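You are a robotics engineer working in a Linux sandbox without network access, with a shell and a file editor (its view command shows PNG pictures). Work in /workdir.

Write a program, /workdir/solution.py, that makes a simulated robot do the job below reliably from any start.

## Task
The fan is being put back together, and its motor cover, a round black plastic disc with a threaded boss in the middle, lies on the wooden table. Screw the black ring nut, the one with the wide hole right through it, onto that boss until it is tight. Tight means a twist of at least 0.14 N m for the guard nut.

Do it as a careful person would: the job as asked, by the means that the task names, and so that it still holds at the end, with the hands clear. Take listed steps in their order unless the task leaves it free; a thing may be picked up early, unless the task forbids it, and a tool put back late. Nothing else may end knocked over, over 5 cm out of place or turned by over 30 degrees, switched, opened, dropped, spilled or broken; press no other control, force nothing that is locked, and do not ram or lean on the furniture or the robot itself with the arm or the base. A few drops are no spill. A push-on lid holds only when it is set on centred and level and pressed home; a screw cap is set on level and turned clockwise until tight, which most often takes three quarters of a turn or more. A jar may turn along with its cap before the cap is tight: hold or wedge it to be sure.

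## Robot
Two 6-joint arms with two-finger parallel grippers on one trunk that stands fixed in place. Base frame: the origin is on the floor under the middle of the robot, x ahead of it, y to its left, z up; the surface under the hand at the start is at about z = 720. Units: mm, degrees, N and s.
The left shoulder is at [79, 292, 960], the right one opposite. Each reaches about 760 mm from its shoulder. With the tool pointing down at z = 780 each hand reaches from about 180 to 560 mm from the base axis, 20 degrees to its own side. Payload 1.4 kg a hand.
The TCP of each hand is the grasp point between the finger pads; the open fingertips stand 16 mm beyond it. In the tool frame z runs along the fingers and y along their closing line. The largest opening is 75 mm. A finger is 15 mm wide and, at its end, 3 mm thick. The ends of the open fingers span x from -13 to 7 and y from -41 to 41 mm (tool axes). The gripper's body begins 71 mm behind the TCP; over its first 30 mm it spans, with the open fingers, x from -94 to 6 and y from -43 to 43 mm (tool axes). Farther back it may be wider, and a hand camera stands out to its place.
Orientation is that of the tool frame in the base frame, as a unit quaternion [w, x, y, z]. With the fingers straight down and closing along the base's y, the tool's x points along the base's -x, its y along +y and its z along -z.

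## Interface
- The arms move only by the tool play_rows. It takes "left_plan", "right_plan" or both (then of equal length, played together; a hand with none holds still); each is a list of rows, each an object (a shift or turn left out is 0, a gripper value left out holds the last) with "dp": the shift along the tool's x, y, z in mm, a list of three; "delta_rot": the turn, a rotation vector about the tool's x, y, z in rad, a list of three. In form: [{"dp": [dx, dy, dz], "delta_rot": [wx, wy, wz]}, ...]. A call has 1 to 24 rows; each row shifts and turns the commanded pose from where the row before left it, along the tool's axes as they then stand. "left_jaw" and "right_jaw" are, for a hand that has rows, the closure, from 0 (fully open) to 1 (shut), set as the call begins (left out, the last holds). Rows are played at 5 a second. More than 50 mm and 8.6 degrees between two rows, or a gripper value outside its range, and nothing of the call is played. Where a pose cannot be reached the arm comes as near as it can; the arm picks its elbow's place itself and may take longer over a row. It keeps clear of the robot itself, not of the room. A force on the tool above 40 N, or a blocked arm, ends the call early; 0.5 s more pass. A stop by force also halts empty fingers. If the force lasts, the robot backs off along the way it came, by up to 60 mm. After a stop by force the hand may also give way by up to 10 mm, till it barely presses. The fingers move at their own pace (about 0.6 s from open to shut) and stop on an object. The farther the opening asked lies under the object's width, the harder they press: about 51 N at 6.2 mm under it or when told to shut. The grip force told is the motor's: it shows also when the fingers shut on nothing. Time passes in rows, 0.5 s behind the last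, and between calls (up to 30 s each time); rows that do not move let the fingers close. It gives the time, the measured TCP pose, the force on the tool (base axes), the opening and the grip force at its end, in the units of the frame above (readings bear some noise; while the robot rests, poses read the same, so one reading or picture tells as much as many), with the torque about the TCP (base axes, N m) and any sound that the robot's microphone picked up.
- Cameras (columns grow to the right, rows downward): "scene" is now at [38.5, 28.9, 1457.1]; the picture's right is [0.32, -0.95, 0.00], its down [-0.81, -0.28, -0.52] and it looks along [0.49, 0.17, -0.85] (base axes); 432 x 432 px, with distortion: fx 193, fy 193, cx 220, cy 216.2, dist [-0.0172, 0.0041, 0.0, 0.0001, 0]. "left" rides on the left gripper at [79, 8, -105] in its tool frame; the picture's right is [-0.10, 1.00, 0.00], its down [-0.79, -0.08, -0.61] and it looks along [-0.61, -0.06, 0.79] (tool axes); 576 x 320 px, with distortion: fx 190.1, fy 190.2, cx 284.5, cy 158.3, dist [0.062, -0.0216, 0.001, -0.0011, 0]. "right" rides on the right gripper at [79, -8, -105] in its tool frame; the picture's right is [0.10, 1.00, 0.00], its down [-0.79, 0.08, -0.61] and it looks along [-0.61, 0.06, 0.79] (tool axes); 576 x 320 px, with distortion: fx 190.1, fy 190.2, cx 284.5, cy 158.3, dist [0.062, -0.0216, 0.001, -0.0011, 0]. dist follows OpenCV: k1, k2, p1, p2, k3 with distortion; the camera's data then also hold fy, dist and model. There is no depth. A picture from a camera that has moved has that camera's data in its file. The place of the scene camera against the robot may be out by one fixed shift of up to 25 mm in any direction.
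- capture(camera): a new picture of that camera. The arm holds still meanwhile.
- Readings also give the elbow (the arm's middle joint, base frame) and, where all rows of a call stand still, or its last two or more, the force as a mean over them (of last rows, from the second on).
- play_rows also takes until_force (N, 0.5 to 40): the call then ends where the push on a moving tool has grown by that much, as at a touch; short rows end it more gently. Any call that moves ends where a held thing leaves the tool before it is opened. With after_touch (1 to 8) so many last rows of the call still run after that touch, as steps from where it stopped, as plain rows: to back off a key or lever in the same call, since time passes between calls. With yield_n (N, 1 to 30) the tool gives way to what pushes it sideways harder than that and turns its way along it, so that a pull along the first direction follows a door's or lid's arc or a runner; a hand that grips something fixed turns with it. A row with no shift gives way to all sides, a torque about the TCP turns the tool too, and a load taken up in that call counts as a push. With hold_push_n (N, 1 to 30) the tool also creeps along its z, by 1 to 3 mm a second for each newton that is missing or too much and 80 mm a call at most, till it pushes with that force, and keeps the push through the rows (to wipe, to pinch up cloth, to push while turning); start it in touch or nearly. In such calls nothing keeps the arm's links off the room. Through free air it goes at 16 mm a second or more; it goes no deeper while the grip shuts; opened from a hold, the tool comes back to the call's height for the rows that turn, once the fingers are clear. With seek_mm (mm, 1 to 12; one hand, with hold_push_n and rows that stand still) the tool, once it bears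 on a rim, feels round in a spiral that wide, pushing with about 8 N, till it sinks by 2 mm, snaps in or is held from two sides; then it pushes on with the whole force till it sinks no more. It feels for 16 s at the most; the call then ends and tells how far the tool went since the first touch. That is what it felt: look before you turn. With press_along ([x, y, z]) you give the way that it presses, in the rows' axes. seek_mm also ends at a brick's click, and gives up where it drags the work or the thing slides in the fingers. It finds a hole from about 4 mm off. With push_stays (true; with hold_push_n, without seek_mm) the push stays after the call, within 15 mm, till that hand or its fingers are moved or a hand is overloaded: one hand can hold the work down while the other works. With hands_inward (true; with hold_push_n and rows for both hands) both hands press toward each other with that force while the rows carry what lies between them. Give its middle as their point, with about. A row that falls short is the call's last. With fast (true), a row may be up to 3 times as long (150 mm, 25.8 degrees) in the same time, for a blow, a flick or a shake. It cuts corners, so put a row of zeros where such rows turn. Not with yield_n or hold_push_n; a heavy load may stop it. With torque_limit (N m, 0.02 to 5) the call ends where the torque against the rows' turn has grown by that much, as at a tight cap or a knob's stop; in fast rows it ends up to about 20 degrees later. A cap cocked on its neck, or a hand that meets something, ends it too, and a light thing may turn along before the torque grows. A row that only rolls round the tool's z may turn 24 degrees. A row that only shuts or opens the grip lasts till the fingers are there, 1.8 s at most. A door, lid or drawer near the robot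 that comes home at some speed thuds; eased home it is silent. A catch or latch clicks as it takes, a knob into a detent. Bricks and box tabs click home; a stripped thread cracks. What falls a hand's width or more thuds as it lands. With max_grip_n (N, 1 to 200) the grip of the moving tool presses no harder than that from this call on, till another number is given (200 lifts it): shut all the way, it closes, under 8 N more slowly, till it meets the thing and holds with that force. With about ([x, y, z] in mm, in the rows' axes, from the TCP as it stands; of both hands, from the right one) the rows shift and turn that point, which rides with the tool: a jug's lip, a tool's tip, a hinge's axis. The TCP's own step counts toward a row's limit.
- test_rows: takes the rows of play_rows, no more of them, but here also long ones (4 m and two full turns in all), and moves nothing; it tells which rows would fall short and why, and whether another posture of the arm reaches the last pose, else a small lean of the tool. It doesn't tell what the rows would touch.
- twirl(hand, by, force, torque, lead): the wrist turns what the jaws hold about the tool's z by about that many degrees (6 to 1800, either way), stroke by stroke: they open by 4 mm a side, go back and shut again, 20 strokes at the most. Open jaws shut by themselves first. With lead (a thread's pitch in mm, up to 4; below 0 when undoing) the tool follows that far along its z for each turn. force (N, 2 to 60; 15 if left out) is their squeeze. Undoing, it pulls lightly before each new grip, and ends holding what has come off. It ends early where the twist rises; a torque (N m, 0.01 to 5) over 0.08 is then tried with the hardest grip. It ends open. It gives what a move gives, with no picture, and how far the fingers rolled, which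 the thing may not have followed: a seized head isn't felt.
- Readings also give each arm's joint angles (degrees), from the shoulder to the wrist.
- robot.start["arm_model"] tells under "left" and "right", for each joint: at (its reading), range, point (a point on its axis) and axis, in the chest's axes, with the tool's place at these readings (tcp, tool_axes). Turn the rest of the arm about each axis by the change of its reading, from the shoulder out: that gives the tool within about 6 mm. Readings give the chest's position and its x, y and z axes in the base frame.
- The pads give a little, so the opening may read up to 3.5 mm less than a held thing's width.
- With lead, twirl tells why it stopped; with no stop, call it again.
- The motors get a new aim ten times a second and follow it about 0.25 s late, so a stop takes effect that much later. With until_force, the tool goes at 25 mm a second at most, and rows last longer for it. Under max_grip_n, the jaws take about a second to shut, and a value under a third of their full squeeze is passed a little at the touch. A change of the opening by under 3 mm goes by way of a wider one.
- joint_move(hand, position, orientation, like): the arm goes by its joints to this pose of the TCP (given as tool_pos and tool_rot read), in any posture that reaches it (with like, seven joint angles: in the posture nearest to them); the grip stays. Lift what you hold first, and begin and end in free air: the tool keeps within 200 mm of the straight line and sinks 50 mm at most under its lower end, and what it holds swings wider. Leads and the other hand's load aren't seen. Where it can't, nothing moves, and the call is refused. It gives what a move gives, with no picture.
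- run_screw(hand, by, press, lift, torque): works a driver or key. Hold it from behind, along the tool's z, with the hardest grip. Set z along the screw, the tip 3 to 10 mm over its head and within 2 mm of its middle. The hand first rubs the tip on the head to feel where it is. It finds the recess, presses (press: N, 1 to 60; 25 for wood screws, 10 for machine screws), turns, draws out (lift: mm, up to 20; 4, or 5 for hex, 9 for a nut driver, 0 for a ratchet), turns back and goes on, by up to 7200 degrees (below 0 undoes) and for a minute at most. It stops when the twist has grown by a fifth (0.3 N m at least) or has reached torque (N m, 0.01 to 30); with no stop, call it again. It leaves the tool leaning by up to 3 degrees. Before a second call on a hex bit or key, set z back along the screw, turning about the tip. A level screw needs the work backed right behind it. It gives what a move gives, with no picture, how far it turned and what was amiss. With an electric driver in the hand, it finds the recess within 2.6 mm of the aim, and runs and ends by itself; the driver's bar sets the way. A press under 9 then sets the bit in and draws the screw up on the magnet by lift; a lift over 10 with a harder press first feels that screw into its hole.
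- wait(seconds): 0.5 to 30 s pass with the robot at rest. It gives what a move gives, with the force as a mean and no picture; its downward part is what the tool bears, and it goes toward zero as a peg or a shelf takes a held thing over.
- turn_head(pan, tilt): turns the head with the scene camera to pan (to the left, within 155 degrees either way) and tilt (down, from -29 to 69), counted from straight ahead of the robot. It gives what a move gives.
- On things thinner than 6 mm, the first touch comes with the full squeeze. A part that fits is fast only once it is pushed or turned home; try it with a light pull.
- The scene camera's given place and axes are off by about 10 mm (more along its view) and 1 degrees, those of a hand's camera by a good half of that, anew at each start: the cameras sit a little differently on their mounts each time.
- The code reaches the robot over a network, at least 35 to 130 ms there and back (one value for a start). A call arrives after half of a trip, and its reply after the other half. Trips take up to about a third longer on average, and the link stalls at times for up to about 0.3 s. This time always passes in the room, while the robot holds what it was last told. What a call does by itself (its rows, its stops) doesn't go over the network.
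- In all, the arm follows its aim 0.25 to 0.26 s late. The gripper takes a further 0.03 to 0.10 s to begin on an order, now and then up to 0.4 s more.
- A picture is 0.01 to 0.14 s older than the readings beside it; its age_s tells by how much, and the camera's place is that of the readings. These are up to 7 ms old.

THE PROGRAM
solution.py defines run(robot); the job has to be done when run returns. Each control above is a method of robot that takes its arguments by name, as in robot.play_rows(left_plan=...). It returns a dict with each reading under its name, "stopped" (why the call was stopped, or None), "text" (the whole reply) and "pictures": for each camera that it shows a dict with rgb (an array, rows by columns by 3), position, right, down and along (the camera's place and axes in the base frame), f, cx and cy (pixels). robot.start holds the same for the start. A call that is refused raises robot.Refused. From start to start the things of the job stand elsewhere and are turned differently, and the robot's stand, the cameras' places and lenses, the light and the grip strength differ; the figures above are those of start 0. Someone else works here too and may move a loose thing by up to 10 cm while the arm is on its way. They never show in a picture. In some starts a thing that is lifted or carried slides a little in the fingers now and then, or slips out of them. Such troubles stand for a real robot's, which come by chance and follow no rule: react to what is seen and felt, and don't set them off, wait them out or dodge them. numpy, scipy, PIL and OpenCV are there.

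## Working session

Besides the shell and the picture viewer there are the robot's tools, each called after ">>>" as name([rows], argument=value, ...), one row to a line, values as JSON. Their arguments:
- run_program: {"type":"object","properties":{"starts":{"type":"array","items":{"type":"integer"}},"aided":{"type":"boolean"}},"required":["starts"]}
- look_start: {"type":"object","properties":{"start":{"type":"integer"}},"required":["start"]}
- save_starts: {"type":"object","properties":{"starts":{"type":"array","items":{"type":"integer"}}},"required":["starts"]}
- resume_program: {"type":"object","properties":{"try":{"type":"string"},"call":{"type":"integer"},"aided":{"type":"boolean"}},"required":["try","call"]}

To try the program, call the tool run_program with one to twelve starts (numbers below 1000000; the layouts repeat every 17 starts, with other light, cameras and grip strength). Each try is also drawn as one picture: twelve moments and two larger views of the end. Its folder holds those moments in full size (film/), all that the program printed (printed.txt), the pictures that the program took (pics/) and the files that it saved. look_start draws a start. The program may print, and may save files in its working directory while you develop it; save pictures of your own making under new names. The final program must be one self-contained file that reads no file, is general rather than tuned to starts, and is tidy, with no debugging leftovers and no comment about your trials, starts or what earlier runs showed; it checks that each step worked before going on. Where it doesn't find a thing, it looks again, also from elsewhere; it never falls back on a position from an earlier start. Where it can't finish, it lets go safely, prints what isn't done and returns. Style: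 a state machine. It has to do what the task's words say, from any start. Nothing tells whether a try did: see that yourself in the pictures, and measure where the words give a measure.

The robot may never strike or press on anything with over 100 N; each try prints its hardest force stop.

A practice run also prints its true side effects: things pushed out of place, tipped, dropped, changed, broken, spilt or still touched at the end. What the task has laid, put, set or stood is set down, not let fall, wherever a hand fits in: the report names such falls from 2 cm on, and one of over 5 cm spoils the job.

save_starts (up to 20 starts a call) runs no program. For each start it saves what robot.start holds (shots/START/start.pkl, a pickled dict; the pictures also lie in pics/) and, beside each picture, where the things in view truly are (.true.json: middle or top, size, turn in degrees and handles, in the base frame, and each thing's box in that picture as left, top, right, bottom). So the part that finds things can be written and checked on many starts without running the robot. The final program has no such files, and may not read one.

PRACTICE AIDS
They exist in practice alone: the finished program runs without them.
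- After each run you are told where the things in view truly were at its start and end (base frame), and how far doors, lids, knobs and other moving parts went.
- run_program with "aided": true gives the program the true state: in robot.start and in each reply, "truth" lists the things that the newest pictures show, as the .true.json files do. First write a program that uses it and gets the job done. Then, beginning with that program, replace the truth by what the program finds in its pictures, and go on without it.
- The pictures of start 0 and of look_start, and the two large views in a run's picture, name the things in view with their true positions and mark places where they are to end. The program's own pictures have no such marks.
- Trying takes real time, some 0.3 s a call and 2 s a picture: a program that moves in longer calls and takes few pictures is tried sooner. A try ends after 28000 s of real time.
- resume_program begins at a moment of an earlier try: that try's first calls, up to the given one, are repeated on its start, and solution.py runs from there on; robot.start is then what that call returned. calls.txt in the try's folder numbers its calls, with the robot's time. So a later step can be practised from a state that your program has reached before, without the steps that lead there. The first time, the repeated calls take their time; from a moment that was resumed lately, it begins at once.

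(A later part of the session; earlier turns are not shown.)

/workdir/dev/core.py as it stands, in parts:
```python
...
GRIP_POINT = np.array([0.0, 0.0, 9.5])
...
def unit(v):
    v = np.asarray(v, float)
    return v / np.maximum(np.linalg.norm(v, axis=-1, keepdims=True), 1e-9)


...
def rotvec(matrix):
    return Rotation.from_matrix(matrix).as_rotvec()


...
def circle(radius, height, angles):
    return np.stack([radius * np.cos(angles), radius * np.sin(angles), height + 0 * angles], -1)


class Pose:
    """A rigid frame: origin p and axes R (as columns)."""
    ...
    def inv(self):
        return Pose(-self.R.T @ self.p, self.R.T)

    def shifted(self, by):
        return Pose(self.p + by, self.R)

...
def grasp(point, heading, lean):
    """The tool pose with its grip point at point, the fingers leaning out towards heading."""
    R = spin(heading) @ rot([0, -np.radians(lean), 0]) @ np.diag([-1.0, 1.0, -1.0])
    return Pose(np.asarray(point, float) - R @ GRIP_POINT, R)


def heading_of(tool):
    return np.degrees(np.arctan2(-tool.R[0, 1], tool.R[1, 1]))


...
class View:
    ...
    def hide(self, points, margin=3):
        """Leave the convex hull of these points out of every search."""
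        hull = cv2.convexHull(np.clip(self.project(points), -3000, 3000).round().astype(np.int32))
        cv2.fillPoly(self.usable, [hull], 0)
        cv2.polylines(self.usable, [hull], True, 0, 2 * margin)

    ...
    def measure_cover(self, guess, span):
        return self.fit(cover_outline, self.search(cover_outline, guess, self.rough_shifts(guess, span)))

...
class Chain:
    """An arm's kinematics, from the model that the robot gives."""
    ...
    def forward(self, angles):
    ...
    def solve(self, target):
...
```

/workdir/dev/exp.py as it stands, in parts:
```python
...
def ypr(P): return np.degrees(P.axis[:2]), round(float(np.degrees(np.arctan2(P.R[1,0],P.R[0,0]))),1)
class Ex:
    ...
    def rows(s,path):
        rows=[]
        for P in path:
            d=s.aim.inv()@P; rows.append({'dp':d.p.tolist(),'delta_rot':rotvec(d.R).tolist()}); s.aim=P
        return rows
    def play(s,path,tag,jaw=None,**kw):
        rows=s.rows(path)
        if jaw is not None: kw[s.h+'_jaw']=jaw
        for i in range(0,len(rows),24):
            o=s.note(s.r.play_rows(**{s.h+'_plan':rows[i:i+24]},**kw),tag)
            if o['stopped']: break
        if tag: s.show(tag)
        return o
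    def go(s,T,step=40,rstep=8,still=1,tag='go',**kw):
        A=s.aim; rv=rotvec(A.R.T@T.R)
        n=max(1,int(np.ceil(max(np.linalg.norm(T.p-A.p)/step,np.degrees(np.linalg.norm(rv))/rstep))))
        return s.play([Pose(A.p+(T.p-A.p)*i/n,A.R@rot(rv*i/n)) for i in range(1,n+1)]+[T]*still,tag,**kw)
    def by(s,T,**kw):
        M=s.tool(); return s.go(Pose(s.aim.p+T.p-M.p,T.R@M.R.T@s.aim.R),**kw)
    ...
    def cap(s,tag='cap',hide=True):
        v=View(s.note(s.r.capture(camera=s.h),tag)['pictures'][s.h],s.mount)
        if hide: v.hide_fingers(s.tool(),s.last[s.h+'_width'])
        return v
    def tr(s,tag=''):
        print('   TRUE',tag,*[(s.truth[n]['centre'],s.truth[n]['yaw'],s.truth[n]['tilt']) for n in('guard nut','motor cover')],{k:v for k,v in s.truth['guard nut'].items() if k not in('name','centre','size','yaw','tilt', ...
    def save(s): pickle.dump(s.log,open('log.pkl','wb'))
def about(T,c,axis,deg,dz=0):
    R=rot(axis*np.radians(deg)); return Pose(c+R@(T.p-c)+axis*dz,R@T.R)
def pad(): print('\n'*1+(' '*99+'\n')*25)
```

```bash
cd /workdir; for d in $(ls -d runs/* | tail -4); do echo $d; grep '[a-z0-9]' $d/printed.txt | cut -c1-200; done
```

```text
runs/007_start0
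half [0.15 0.74 0.39 0.29 0.32 0.44] [0.15 0.73 0.46 0.32 0.22 0.31] mid [-0.03 -0.1  -0.04 -0.03 -0.01  0.06]
    [0.16 0.54 0.46 0.4  0.33 0.31]
    [0.31 0.69 0.61 0.55 0.48 0.46]
    [0.21 0.85 0.79 0.73 0.57 0.37]
    [0.15 0.47 0.27 0.15 0.42 0.45]
    [0.28 0.61 0.43 0.32 0.56 0.58]
  w [0.24 0.64 0.49 0.45 0.51 0.54]
half [0.14 0.98 0.55 0.57 0.27 0.12] [0.15 0.88 0.41 0.38 0.31 0.21] mid [-0.02 -0.26  0.1  -0.12 -0.06 -0.03]
    [ 0.08  0.58  0.05 -0.03  0.15  0.22]
    [0.22 0.72 0.19 0.11 0.3  0.36]
    [0.26 0.85 0.48 0.45 0.53 0.5 ]
    [ 0.17  0.44 -0.08 -0.11  0.3   0.34]
    [0.19 0.62 0.15 0.09 0.39 0.38]
  w [0.17 0.6  0.12 0.09 0.38 0.36]
runs/007_start3
half [0.15 0.75 0.37 0.45 0.28 0.21] [0.33 0.53 0.12 0.13 0.46 0.48] mid [ 0.12 -0.31  0.36 -0.43 -0.09  0.09]
    [0.25 0.68 0.32 0.24 0.3  0.29]
    [0.42 0.74 0.33 0.23 0.49 0.46]
    [0.13 0.61 0.24 0.04 0.24 0.58]
    [0.21 0.74 0.47 0.28 0.35 0.51]
    [ 0.18  0.51  0.27  0.03 -0.01  0.4 ]
  w [0.2  0.5  0.26 0.07 0.1  0.4 ]
half [0.22 0.9  0.63 0.56 0.34 0.17] [0.28 0.93 0.59 0.46 0.47 0.42] mid [-0.03 -0.19  0.1  -0.12 -0.07 -0.03]
    [0.31 0.9  0.76 0.65 0.52 0.25]
    [0.23 0.68 0.52 0.32 0.22 0.38]
    [0.23 0.8  0.65 0.47 0.16 0.31]
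    [0.22 0.65 0.28 0.14 0.14 0.2 ]
    [0.21 0.92 0.64 0.42 0.36 0.32]
  w [0.17 0.9  0.64 0.45 0.34 0.28]
runs/007_start5
half [0.26 0.66 0.36 0.35 0.45 0.38] [0.3  0.73 0.55 0.42 0.59 0.29] mid [ 0.06  0.09 -0.25  0.13  0.19  0.07]
    [0.25 0.7  0.63 0.41 0.35 0.39]
    [0.28 0.71 0.52 0.3  0.41 0.43]
    [0.33 0.67 0.48 0.33 0.57 0.48]
    [0.15 0.59 0.47 0.24 0.12 0.12]
    [0.22 0.74 0.65 0.46 0.36 0.18]
  w [0.21 0.7  0.59 0.44 0.36 0.16]
half [0.26 0.83 0.28 0.37 0.46 0.19] [0.26 1.08 0.65 0.62 0.4  0.38] mid [ 0.06 -0.23  0.07 -0.1   0.12  0.12]
    [0.38 0.75 0.29 0.34 0.69 0.39]
    [0.17 0.64 0.29 0.29 0.33 0.54]
    [0.23 0.66 0.33 0.32 0.27 0.28]
    [0.25 0.83 0.58 0.57 0.46 0.29]
    [0.29 0.95 0.7  0.72 0.56 0.34]
  w [0.26 0.94 0.72 0.75 0.55 0.32]
runs/007_start7
half [0.29 0.78 0.35 0.35 0.52 0.37] [0.22 0.82 0.49 0.46 0.46 0.36] mid [ 0.02 -0.25  0.15 -0.13  0.01  0.03]
    [0.46 0.68 0.34 0.37 0.68 0.56]
    [0.32 0.41 0.25 0.22 0.43 0.21]
    [0.36 0.6  0.42 0.39 0.67 0.39]
    [0.16 0.48 0.39 0.31 0.27 0.47]
    [0.2  0.59 0.41 0.38 0.4  0.52]
  w [0.16 0.62 0.47 0.51 0.35 0.48]
half [0.15 0.97 0.56 0.69 0.18 0.29] [0.26 0.79 0.24 0.2  0.44 0.3 ] mid [ 0.1   0.01 -0.35  0.21  0.09  0.07]
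    [0.3  1.09 0.98 1.01 0.37 0.41]
    [0.31 0.68 0.68 0.7  0.54 0.29]
    [0.21 0.57 0.18 0.1  0.04 0.21]
    [0.32 0.65 0.23 0.24 0.3  0.4 ]
    [0.21 0.89 0.54 0.53 0.03 0.16]
  w [0.22 0.75 0.35 0.36 0.19 0.22]
```

```bash
cd /workdir/dev; cat > k1.py <<'EOF'
from core import *
import pickle
np.set_printoptions(precision=2,suppress=True,linewidth=170)
def tool(o,h='right'):
    q=o[h+'_tool_rot']; return Pose(o[h+'_tool_pos'],Rotation.from_quat([q[1],q[2],q[3],q[0]]).as_matrix())
S=pickle.load(open('../runs/004_start0/log.pkl','rb'))[0][1];k=Chain(S,'right')
for r,sl in (('004_start0',slice(-12,None)),('005_start0',slice(1,None))):
  for t,o,a in pickle.load(open(f'../runs/{r}/log.pkl','rb'))[sl]:
    if 'time_s' not in o: continue
    q=k.solve(tool(o)); J=k.forward(q)[1]; tau=-J.T@np.r_[np.array(o['right_force'])/1000,o['right_torque']]
    print(t,np.degrees(k.solve(Pose(*a))-q),tau)
X=[];Y=[]
for s in (0,3,5,7):
  L=pickle.load(open(f'../runs/007_start{s}/log.pkl','rb'));k=Chain(L[0][1],'right');X=[];Y=[]
  for t,o,a in L[1:]:
    q=k.solve(tool(o)); J=k.forward(q)[1]; Y.append(-J.T@np.r_[np.array(o['right_force'])/1000,o['right_torque']]);X.append(k.solve(Pose(*a))-q)
  X=np.array(X);Y=np.array(Y);print(s,[np.polyfit(X[:,j],Y[:,j],1).round(2) for j in range(6)])
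for t,o,a in pickle.load(open(f'../runs/006_start0/log.pkl','rb'))[:16]:
    if t in('press','turn'): print([l for l in o['text'].split('\n') if not l.startswith(('left','right_','chest','head'))])
EOF
python3 k1.py
```

```text
 [-0.04  0.57  0.19 -0.16 -0.32  0.  ] [-0.13  0.48  0.27  0.02  0.1  -0.03]
 [-0.11  0.56  0.1   0.32 -0.23 -0.27] [ 0.03  0.53  0.38  0.06  0.04 -0.03]
 [-0.13  0.49 -0.07  0.24 -0.16 -0.03] [-0.06 -0.19 -0.44 -0.27 -0.01 -0.06]
go [-0.12  0.45  0.22 -0.64 -0.12  0.21] [ 0.02  0.49 -0.31 -0.48  0.01 -0.11]
go [-0.27  0.37  0.34 -0.71 -0.07  0.03] [-0.35  0.43 -0.2  -0.33  0.16 -0.06]
go [-0.36  0.39  0.58 -0.81 -0.08 -0.12] [-0.26  0.58 -0.01 -0.23  0.16 -0.09]
go [-0.25  0.87  0.71 -1.09  0.17 -0.37] [-0.2   1.84  1.28  0.19  0.17 -0.01]
go [-0.22 -1.23 -0.08 -0.15  0.26 -0.16] [-0.31 -1.08 -0.72 -0.12  0.09 -0.05]
go [ 0.07 -0.73 -0.16  0.18  0.14  0.08] [ 0.12  0.18  0.93  0.67 -0.04  0.12]
go [ 0.16 -0.05  0.09 -0.02  0.12  0.37] [-0.21  0.05  0.22  0.13  0.11  0.05]
go [ 0.15  0.41  0.04 -0.08  0.21  0.22] [ 0.46  0.17 -0.63 -0.54 -0.16 -0.03]
go [ 0.12  0.96  0.25 -0.7   0.21  0.02] [-0.2   1.28  0.5  -0.17  0.16 -0.02]
go [ 0.1   1.93  0.59 -1.82  0.19 -0.19] [ 0.2   2.43  1.17 -0.17  0.02 -0.08]
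turn [ 0.12  0.49  0.48 -0.17  0.1   0.61] [0.11 1.53 1.36 0.4  0.01 0.09]
turn [ 0.23  0.4   0.38  0.73 -0.37  0.93] [ 0.47  0.48  0.3   0.02 -0.24  0.16]
turn [ 0.23  0.76 -0.26  0.83 -0.81  0.69] [ 0.43  0.62 -0.19 -0.36 -0.27  0.12]
turn [ 0.18  0.98 -0.57  0.8  -0.69  0.71] [ 0.24 -0.12 -0.91 -0.71 -0.21  0.21]
open [ 0.17  1.01 -0.53  0.76 -0.8   0.71] [ 0.11 -0.12  0.02  0.08 -0.07 -0.01]
0 [array([42.73, -0.02]), array([-21.19,  -0.13]), array([130.41,  -0.33]), array([-95.45,  -0.4 ]), array([-2.83, -0.  ]), array([ 6.95, -0.01])]
3 [array([61.58, -0.01]), array([-14.67,  -0.17]), array([61.48, -0.65]), array([-26.04,  -0.59]), array([-11.29,  -0.02]), array([8.7, 0. ])]
5 [array([48.57, -0.05]), array([-16.45,   0.04]), array([136.53,   0.2 ]), array([-109.37,   -0.05]), array([-5.98,  0.02]), array([ 7.95, -0.01])]
7 [array([22.68,  0.03]), array([-15.9 ,  -0.14]), array([128.27,  -0.05]), array([-84.19,  -0.2 ]), array([-0.7 , -0.01]), array([6.36, 0.  ])]
['time_s: 73.4', "right joints allow a turn about the tool's z of: [220.0, -20.0]"]
['time_s: 78.9', "right joints allow a turn about the tool's z of: [20.0, -210.0]"]
```

```bash
cd /workdir; python3 - <<'EOF'
import pickle
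S=pickle.load(open('runs/004_start0/log.pkl','rb'))[0][1]
open('dev/start0.txt','w').write('START='+repr({k:S[k] for k in('arm_model','chest position','chest axes')})+'\n')
EOF
cat > dev/e3.py <<'EOF'
K=np.array([80,80,80,20,10,10.]); D=np.radians([.2,.7,.4,.35,.35,.35])
def loaded(k,path,F,lead=1.):
    Q=np.array([k.solve(P) for P in path]); V=np.gradient(Q,axis=0) if len(Q)>1 else Q*0; out=[]
    for P,q,v,f in zip(path,Q,V,np.broadcast_to(F,(len(path),3))):
        J=k.forward(q)[1]; w=np.r_[f/1000,np.cross(P.R@GRIP_POINT,f)/1000]
        out.append(k.forward(q+J.T@w/K+lead*D*np.tanh(v/np.radians(.1)))[0])
    return out
def run(robot):
    e=Ex(robot); e.mount,held,cover,e.aim=[Pose(*s) for s in STATE]; k=Chain(START,'right')
    def look(span=15):
        v=e.cap('cover'); a=np.linspace(0,6.28,24)
        v.hide(cover(np.vstack([circle(35,12,a),circle(35,38,a)])))
        c,sup,vis=v.measure_cover(cover,span); rel=c.inv()@e.tool()
        print('   grip',rel(GRIP_POINT),'%.1f'%heading_of(rel),np.degrees(rotvec(rel.R@grasp([0,0,0],heading_of(rel),14).R.T))[:2],'%.2f'%sup,c.p,ypr(c)[0],end=''); e.tr(); assert sup>.7; return c
    try:
        for stroke in range(NS):
            e.go(e.aim.shifted([0,0,36]),step=12,tag='')
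            zn=e.truth['guard nut']['centre'][2]-728
            hd=e.truth['guard nut']['yaw']+1.5; hd+=np.floor((48+112-hd)/60)*60
            h0=heading_of(cover.inv()@e.tool())
            e.go(cover@grasp([0,0,zn+36],h0,14),tag='');e.play([cover@grasp([0,0,zn+36],a,14) for a in np.linspace(h0,hd,30)],'')
            cover=look()
            for h in (27,18,9): e.by(cover@grasp([0,0,zn+h],hd,14),step=5,tag='')
            e.go(e.aim,jaw=1.0,still=5,max_grip_n=200,tag='shut'); cover=look()
            T=e.tool(); c=cover([0,0,zn+9]); F=-cover.axis*PUSH[stroke]
            e.play(loaded(k,[T]*5,F*np.array([.25,.5,.75,1,1])[:,None]),'press')
            n=24 if hd-180>48-112 else 16
            path=[about(T,c,cover.axis,-7.5*j,-2.5*7.5*j/360) for j in range(n+1)]; rows=loaded(k,path,F)[1:]
            if zn>14: e.play(rows,'turn')
            else:
                for i in range(0,n,2):
                    e.play(rows[i:i+2],'turn'); e.cap(); e.tr()
                    if e.last['right_torque'][2]>.2: path=path[:i+3]; break
            if e.last['right_torque'][2]>.2 and zn<=14: break
            look()
            e.play(loaded(k,[e.tool()]*4,F*np.array([.6,.3,0,0])[:,None]),'ease')
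            e.go(e.aim,jaw=0.,still=4,tag=''); cover=look()
        print('STATE',[ (P.p.round(2).tolist(),P.R.round(5).tolist()) for P in (e.mount,held,cover,e.aim)])
    finally: e.save(); pad()
EOF
(cat dev/core.py dev/exp.py dev/start0.txt dev/e3.py; grep ^STATE runs/005_start0/printed.txt | sed 's/STATE /STATE=/'; echo "NS=10; PUSH=[10,10,15,15,20,6,12,12,12,12]") > solution.py
```

```text
(no output)
```

>>> resume_program(try="005_start0", call=60, aided=true)

```text
start 0: the program ran to its end; ended at 318 s after 160 calls; force stops 0; side effects: none; picture: runs/008_start0/film.png
truly, at the start (base frame, mm): motor cover middle [328.0, -1.0, 736.0], turned -25.0 degrees; spinner nut middle [445.0, 262.0, 733.0], turned -45.0 degrees; steel parts dish middle [502.0, 177.0, 733.0], turned -45.0 degrees; grease brush middle [307.0, 307.0, 724.0], turned -45.0 degrees; guard nut middle [530.0, -35.0, 728.0], turned -45.0 degrees; small oil cup middle [262.0, 403.0, 734.0], turned -45.0 degrees; right table drawer middle [608.0, -166.0, 611.0], slid to 0.0 (shut 0.0, open 300.0); rim ring clip middle [325.0, 515.0, 727.0], turned to 80.0 degrees (shut 0.0, open 80.0)
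truly, at the end (base frame, mm): motor cover middle [314.0, 34.0, 736.0], turned 44.0 degrees; guard nut middle [314.0, 34.0, 743.0], turned -95.0 degrees; grease brush middle [307.0, 307.0, 724.0], turned -45.0 degrees; steel parts dish middle [502.0, 177.0, 733.0], turned -45.0 degrees; small oil cup middle [262.0, 403.0, 734.0], turned -45.0 degrees; spinner nut middle [445.0, 262.0, 733.0], turned -45.0 degrees; rim ring clip middle [325.0, 515.0, 727.0], turned to 80.0 degrees (shut 0.0, open 80.0)
truly, parts that move: right table drawer slides from 0 (shut) to 300 (open) mm: 0 at the start, 0 to 0 on the way, 0 at the end; rim ring clip turns from 0 (shut) to 80 (open) degrees: 80 at the start, 80 to 80 on the way, 80 at the end
```

```bash
cd /workdir; d=$(ls -d runs/* | tail -1); echo $d; grep -v STATE $d/printed.txt | grep '[a-z]' | sed 's/\.0\b//g; s/  */ /g' | cut -c1-220 | grep -v -e ^shut -e ^ease; tail -1 $d/calls.txt
```

```text
runs/008_start0
 grip [-2.56 1.02 59.84] 138.3 [ 1.63 -0.44] 1.00 [328.73 4.79 721.47] [ 0.15 -2.42] TRUE ([332, -5, 749], -103, 0) ([332, -5, 736], -51, 0) 
 grip [ 0.44 -0.14 30.81] 138.4 [-0.26 -0.06] 1.00 [329.21 4.97 721.48] [ 0.2 -2.51] TRUE ([333, -4, 749], -103, 0) ([333, -4, 736], -51, 0) 
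press 72.8 [328.35 3.67 751.15] hd 138.4 e [12.49 14.33 21.57] [ 2.9 -2.8 -0.1] F [0.3, -0.2, 9.3] T [-0.31, 0.38, 0.02] w 59 50.7 
turn 78.2 [326.84 3.38 749.51] hd -41.3 e [12.08 15.51 24.32] [ 3.4 -2.6 0.5] F [-2.5, -2.6, 11.3] T [-0.11, -0.03, 0.11] w 59 51.4 
 grip [-0.38 0.04 29.49] -41.3 [0.38 0.41] 1.00 [327.14 4.38 720.03] [ 0.15 -2.04] TRUE ([333, -4, 748], 78, 0) ([333, -4, 736], -51, 0) 
 grip [-0.55 0.34 29.38] -41.1 [0.57 0.41] 1.00 [327.86 5.17 721.74] [-0.06 -2.12] TRUE ([333, -4, 748], 78, 0) ([333, -4, 736], -51, 0) 
 grip [-1.53 -0.89 58.77] 139 [ 0.26 -0.86] 1.00 [329.31 5.84 721.04] [ 0.27 -2.27] TRUE ([333, -4, 748], 78, 0) ([333, -4, 736], -51, 0) 
 grip [-1.19 1.15 26.99] 139.6 [-0.23 0.36] 1.00 [328.79 3.46 721.35] [ 0.3 -2.31] TRUE ([332, -5, 748], 78, 0) ([332, -5, 736], -51, 0) 
press 99.1 [325.63 4.18 747.16] hd 139.8 e [11.55 14.91 21.25] [ 2.8 -2.6 0.2] F [-0.9, -1.9, 9.5] T [0.04, 0, -0.01] w 58.7 50.3 
turn 104.6 [326.93 1.99 745.72] hd -39.8 e [11.48 16.77 24.39] [ 3.5 -2.7 0.8] F [0.2, 0.9, 12.3] T [0.11, -0.5, 0.07] w 58.8 50.3 
 grip [ 0.44 -1. 25.4 ] -39.8 [0.19 0.1 ] 1.00 [326.43 3.9 720.38] [ 0.14 -2.04] TRUE ([332, -5, 747], -102, 0) ([332, -5, 736], -51, 0) 
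 grip [ 0.34 -1.85 25.96] -39.9 [0.11 0.24] 1.00 [326.79 4.61 721.45] [-0.01 -2.14] TRUE ([332, -5, 747], -103, 0) ([332, -5, 736], -51, 0) 
 grip [-1.38 -0.4 56.25] 138 [ 0.09 -0.66] 1.00 [327.41 4.67 721.46] [ 0.24 -2.38] TRUE ([331, -6, 747], -103, 0) ([331, -6, 736], -51, 0) 
 grip [-1.4 1.43 29.88] 138.6 [ 0.23 -0.26] 1.00 [329.83 5.04 721.34] [ 0.28 -2.36] TRUE ([333, -4, 747], -103, 0) ([333, -4, 736], -51, 0) 
press 125.2 [326.23 5.78 749.46] hd 138.9 e [19.16 22.93 31.71] [ 4.4 -4. 0.2] F [-0.5, -1.7, 14.6] T [-0.03, 0.07, 0.04] w 58.9 51.1 
turn 130.6 [327.9 1.98 747.72] hd -41 e [17.74 22.99 34.34] [ 4.8 -4. 0.6] F [-1.7, -3.4, 15.9] T [0.2, -0.14, 0.09] w 58.9 51.1 
 grip [ 1.23 -1.28 28.38] -41 [-0.16 0.7 ] 1.00 [326.6 4.2 719.4] [ 0.13 -1.91] TRUE ([333, -4, 745], 78, 0) ([333, -4, 736], -51, 0) 
 grip [ 0.93 -1.24 28.44] -41.1 [-0.15 0.71] 1.00 [327.93 5.28 721.55] [-0.06 -2.09] TRUE ([333, -4, 745], 77, 0) ([333, -4, 736], -51, 0) 
 grip [-0.32 0.65 54.85] 138.2 [-0.14 -0.81] 1.00 [327.15 5.11 721.1 ] [ 0.35 -2.37] TRUE ([331, -5, 745], 77, 0) ([331, -5, 736], -51, 0) 
 grip [-2.31 2.11 26.47] 138.6 [0.47 0.29] 1.00 [329.47 4.53 721.14] [ 0.26 -2.32] TRUE ([332, -4, 745], 78, 0) ([332, -4, 736], -51, 0) 
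press 151.6 [324.75 6.53 745.98] hd 138.8 e [18.58 23.59 31.58] [ 4.6 -3.9 0.1] F [1.1, 0.6, 15.4] T [-0.12, 0.13, 0.03] w 58.6 50.6 
turn 157 [328.4 1.12 744.14] hd -41.1 e [18.32 23.2 34.21] [ 4.7 -4.2 0.5] F [-3.2, -4.3, 17.2] T [0.21, 0, 0.04] w 58.6 51.1 
 grip [ 1.98 -2.02 24.82] -41.1 [-0.49 -0.04] 1.00 [326.3 3.96 719.41] [ 0.26 -1.91] TRUE ([332, -4, 744], -102, 0) ([332, -4, 736], -51, 0) 
 grip [ 2.11 -2.1 25.02] -41 [-0.39 -0.04] 1.00 [326.7 5.37 721.42] [ 0.04 -2.07] TRUE ([332, -4, 744], -102, 0) ([332, -4, 736], -51, 0) 
 grip [-2.14 1.28 53.28] 139.3 [ 0.22 -0.66] 1.00 [327.04 4.95 721.36] [ 0.15 -2.39] TRUE ([331, -5, 744], -102, 0) ([331, -5, 736], -51, 0) 
 grip [-1.74 1.48 25.41] 139.5 [ 0.31 -0.15] 0.99 [329.92 5.04 721.31] [ 0.33 -2.44] TRUE ([333, -3, 744], -103, 0) ([333, -3, 736], -51, 0) 
press 177.8 [325.23 6.34 744.27] hd 139.3 e [26.01 31.37 41.06] [ 6.2 -5.6 -0.3] F [2.1, 1.8, 19.6] T [-0.78, 0.66, 0.07] w 58.8 51.1 
turn 183.4 [328.38 3.59 742.73] hd -38.6 e [25.71 32.62 43.91] [ 6. -5.4 2.2] F [-2.3, -4, 20.2] T [0.22, -0.45, 0.43] w 58.8 51.1 
 grip [ 1.98 -1.81 24.02] -38.6 [-0.54 0.38] 1.00 [326.25 6.21 718.8 ] [ 0.36 -1.93] TRUE ([333, -1, 743], 79, 0) ([333, -1, 736], -141, 0) 
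 grip [ 1.74 -1.68 24.29] -38.3 [-0.5 0.35] 1.00 [326.83 8.09 721.53] [-0.03 -2.07] TRUE ([333, -1, 743], 79, 0) ([333, -1, 736], -142, 0) 
 grip [-3.74 1.76 52.15] 140.1 [-0.08 -0.58] 0.99 [327.25 7.54 721.44] [ 0.3 -2.37] TRUE ([331, -3, 743], 79, 0) ([331, -3, 736], -142, 0) 
 grip [-1.92 1.48 25.9 ] 141 [ 0.88 -0.15] 1.00 [330.85 8.98 721.33] [ 0.35 -2.42] TRUE ([334, 0, 743], 79, 0) ([334, 0, 736], -142, 0) 
press 204.4 [327.48 10.57 746.89] hd 141.2 e [ 6.81 10.16 13.67] [ 2. -1.7 0.2] F [3, 0.8, 6.3] T [-0.22, 0.39, 0.1] w 58.8 50.9 
turn 210 [330.08 8.99 746.45] hd -38.1 e [ 5.05 12.75 17.84] [ 2.2 -2.1 1.3] F [1.5, 1.4, 7.2] T [-0.18, 0.12, 0.22] w 58.8 50.8 
 grip [ 1.47 -0.86 25.82] -38.1 [-0.86 0.11] 1.00 [328.56 10.8 720.68] [ 0.09 -2.12] TRUE ([333, 3, 743], -100, 0) ([333, 3, 736], 39, 0) 
 grip [ 1.27 -1.68 24.48] -38.1 [-0.66 -0.22] 1.00 [327.52 12.22 721.75] [ 0.08 -2.16] TRUE ([333, 3, 743], -100, 0) ([333, 3, 736], 39, 0) 
 grip [-4.84 3. 53.01] 141.3 [ 0.47 -0.62] 1.00 [328.68 12.46 721.55] [ 0.15 -2.26] TRUE ([333, 2, 743], -100, 0) ([333, 2, 736], 39, 0) 
 grip [-1.97 1.33 25.35] 141.5 [ 0.46 -0.83] 1.00 [332.32 13.28 721.45] [ 0.46 -2.33] TRUE ([335, 5, 743], -100, 0) ([335, 5, 736], 39, 0) 
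press 230.6 [327.34 15.28 745.46] hd 141.8 e [14.42 20.11 26.71] [ 3.9 -3.4 0.3] F [5, 2.4, 11.4] T [-0.37, 0.51, 0.07] w 58.8 51.3 
turn 236 [329.66 16.09 744.61] hd -36.7 e [11.56 24.68 30.44] [ 4.2 -3.6 2.1] F [-3, -1.3, 13.1] T [-0.28, -0.11, 0.26] w 58.8 51.2 
 grip [ 2.52 -1.41 24.92] -36.7 [-0.37 0.79] 1.00 [326.99 18.37 719.78] [ 0.33 -2. ] TRUE ([332, 11, 743], 82, 0) ([332, 11, 736], -139, 0) 
 grip [ 0.19 -0.15 23.85] -36.7 [-0.3 0.72] 1.00 [326.7 20.39 721.69] [ 0.07 -2.18] TRUE ([332, 11, 743], 82, 0) ([332, 11, 736], -139, 0) 
 grip [-5.48 2.79 52.7 ] 143.2 [ 0.14 -0.49] 1.00 [327.18 20.17 721.35] [ 0.23 -2.27] TRUE ([331, 10, 743], 82, 0) ([331, 10, 736], -139, 0) 
 grip [-0.96 0.72 22.57] 143.6 [-0.18 -0.02] 1.00 [329.39 18.73 721.16] [ 0.41 -2.37] TRUE ([332, 10, 743], 82, 0) ([332, 10, 736], -139, 0) 
press 256.8 [325.2 20.11 742.25] hd 143.4 e [13.41 19.66 26.75] [ 3.7 -3.4 -0.3] F [3.8, 0, 10.7] T [-0.4, 0.52, 0.1] w 58.8 51.1 
turn 262.2 [323.09 20.43 742.02] hd -35.2 e [10.05 23.65 31.16] [ 4.3 -3.4 1.4] F [-1.3, -2.9, 12.8] T [-0.13, 0.17, 0.31] w 58.8 50.9 
 grip [ 1.17 -1.13 21.97] -35.2 [0.13 0.25] 1.00 [321.82 22.35 720.11] [ 0.27 -2.07] TRUE ([328, 14, 743], -97, 0) ([328, 14, 736], 42, 0) 
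 grip [-0.34 0.35 22.28] -35 [0.26 0.01] 1.00 [320.67 24.36 721.76] [ 0.1 -2.16] TRUE ([327, 15, 743], -97, 0) ([327, 15, 736], 42, 0) 
 grip [-6.98 3.65 52.14] 144.3 [ 0.16 -0.5 ] 0.98 [321.66 24.33 721.77] [ 0.22 -2.25] TRUE ([326, 14, 743], -97, 0) ([326, 14, 736], 42, 0) 
 grip [-1.62 1.16 25.01] 144.5 [ 0.29 -0.43] 1.00 [325.68 25.79 721.41] [ 0.4 -2.46] TRUE ([329, 17, 743], -97, 0) ([329, 17, 736], 42, 0) 
press 282.9 [320.64 27.18 745.06] hd 144.3 e [13.24 20.11 27.35] [ 3.9 -3.3 -0.2] F [3.3, 0.4, 11.1] T [-0.33, 0.56, 0.04] w 58.8 50.9 
turn 288.4 [319.96 27.28 744.32] hd -34.2 e [ 8.88 24.13 31.24] [ 4.1 -3.3 1.7] F [-2.3, -3.2, 13.7] T [0.02, -0.15, 0.36] w 58.8 51.4 
 grip [ 1.86 -1.23 24.66] -34.2 [-0.33 0.52] 1.00 [317.96 29.38 719.73] [ 0.35 -2.02] TRUE ([324, 22, 743], 84, 0) ([324, 22, 736], -137, 0) 
 grip [ 0.2 0.13 24.56] -33.9 [-0.24 0.58] 1.00 [315.75 32.05 721.97] [ 0.11 -2.2 ] TRUE ([322, 22, 743], 84, 0) ([322, 22, 736], -137, 0) 
 grip [-7.26 5.4 52.22] 145.2 [ 0.52 -0.52] 0.99 [316.14 31.82 722.13] [ 0.2 -2.35] TRUE ([321, 21, 743], 84, 0) ([321, 21, 736], -137, 0) 
 grip [-1.53 1.07 26.62] 145.5 [ 0.51 -0.58] 1.00 [320.74 33.86 721.71] [ 0.46 -2.46] TRUE ([324, 25, 743], 84, 0) ([324, 25, 736], -137, 0) 
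press 309 [315.76 35.56 747.15] hd 145.1 e [12.95 21.17 28.08] [ 3.9 -3.5 -0.4] F [3.6, 1.7, 11.2] T [-0.37, 0.51, 0.04] w 58.6 50.9 
turn 314.4 [312.92 37.23 746.71] hd -33 e [ 6.22 26.21 32.23] [ 4.5 -3.1 1.8] F [0, -0.1, 13.6] T [-0.17, 0.01, 0.25] w 58.6 51.1 
 grip [ 1.35 -0.86 26.7 ] -33 [-0.33 0.89] 1.00 [311.41 39.07 720.07] [ 0.36 -2.1 ] TRUE ([317, 31, 743], -95, 0) ([317, 31, 736], 44, 0) 
 grip [ 1.58 -0.85 26.62] -33.3 [-0.35 0.86] 1.00 [307.06 43.42 722.15] [ 0.23 -2.23] TRUE ([314, 34, 743], -95, 0) ([314, 34, 736], 44, 0) 
220 317.8 s capture
```

```bash
cd /workdir; python3 -c "
import pickle,cv2,numpy as np
L=pickle.load(open('runs/008_start0/log.pkl','rb'))
P=[(t,list(o['pictures'].values())[0]) for t,o,c in L[1:] if o['pictures']]
ims=[]
for i in (0,1,3,20,21,23):
    im=P[i][1]['rgb'][10:210,170:410]
    im=cv2.resize(im,None,fx=2,fy=2,interpolation=cv2.INTER_CUBIC)
    ims.append((255*(im/255.)**0.6).astype(np.uint8))
cv2.imwrite('/tmp/m.png',np.vstack([np.hstack(ims[i:i+3]) for i in range(0,6,3)])[...,::-1])
for i,(t,o,c) in enumerate(L):
    if t=='shut' and 200<o['time_s']<204: print(60+i,o['time_s']); open('dev/aim.txt','w').write('AIM='+repr((c[0].tolist(),c[1].tolist()))+'\n')
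for t,o,c in pickle.load(open('runs/003_start0/log.pkl','rb')):
    for l in o['text'].split('\n'):
        if 'row' in l: print(l)
"
(cat dev/core.py dev/exp.py dev/start0.txt dev/aim.txt; sed -n '1,7p' dev/e3.py; cat <<'EOF'
def run(robot):
    e=Ex(robot); e.aim=Pose(*AIM); k=Chain(START,'right'); axis=unit([.006,-.042,1])
    T=e.tool(); c=T(GRIP_POINT); now=[0,0]
    def to(a,F):
        n=max(2,int(abs(a-now[0])/5)+1,int(abs(F-now[1])/4)+1)
        rows=loaded(k,[about(T,c,axis,x) for x in np.linspace(now[0],a,n+1)],-axis*np.linspace(now[1],F,n+1)[:,None],0)[1:]
        now[:]=a,F; o=e.play(rows+rows[-1:]*4,''); e.cap(); n,cv=e.truth['guard nut'],e.truth['motor cover']
        print(a,'hd %.1f'%heading_of(e.tool()),'Fz',o['right_force'][2],'Tz',o['right_torque'][2],'nut',n['yaw'],n['centre'][2],'cover',cv['yaw'],'rel',(n['yaw']-cv['yaw'])%360,o['stopped'] or '',[l for l in o['text'].split('\n') if 'sound' in l or 'crack' in l] or '')
    to(0,25)
    for a in (1,2,3,4,5,6,7,8,10,15,20,15,10,5,0,-2,-4,-6,-10,-20): to(a,25)
    for a in (-20,-30,-50): to(a,34)
    to(-50,0); pad()
EOF
) > solution.py
```

```text
149 202.7
right hand out of reach, approached as far as the arm can: row 2 (row 2: the arm would meet the robot's body; short by 5.0 mm and 0.0 degrees)
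```

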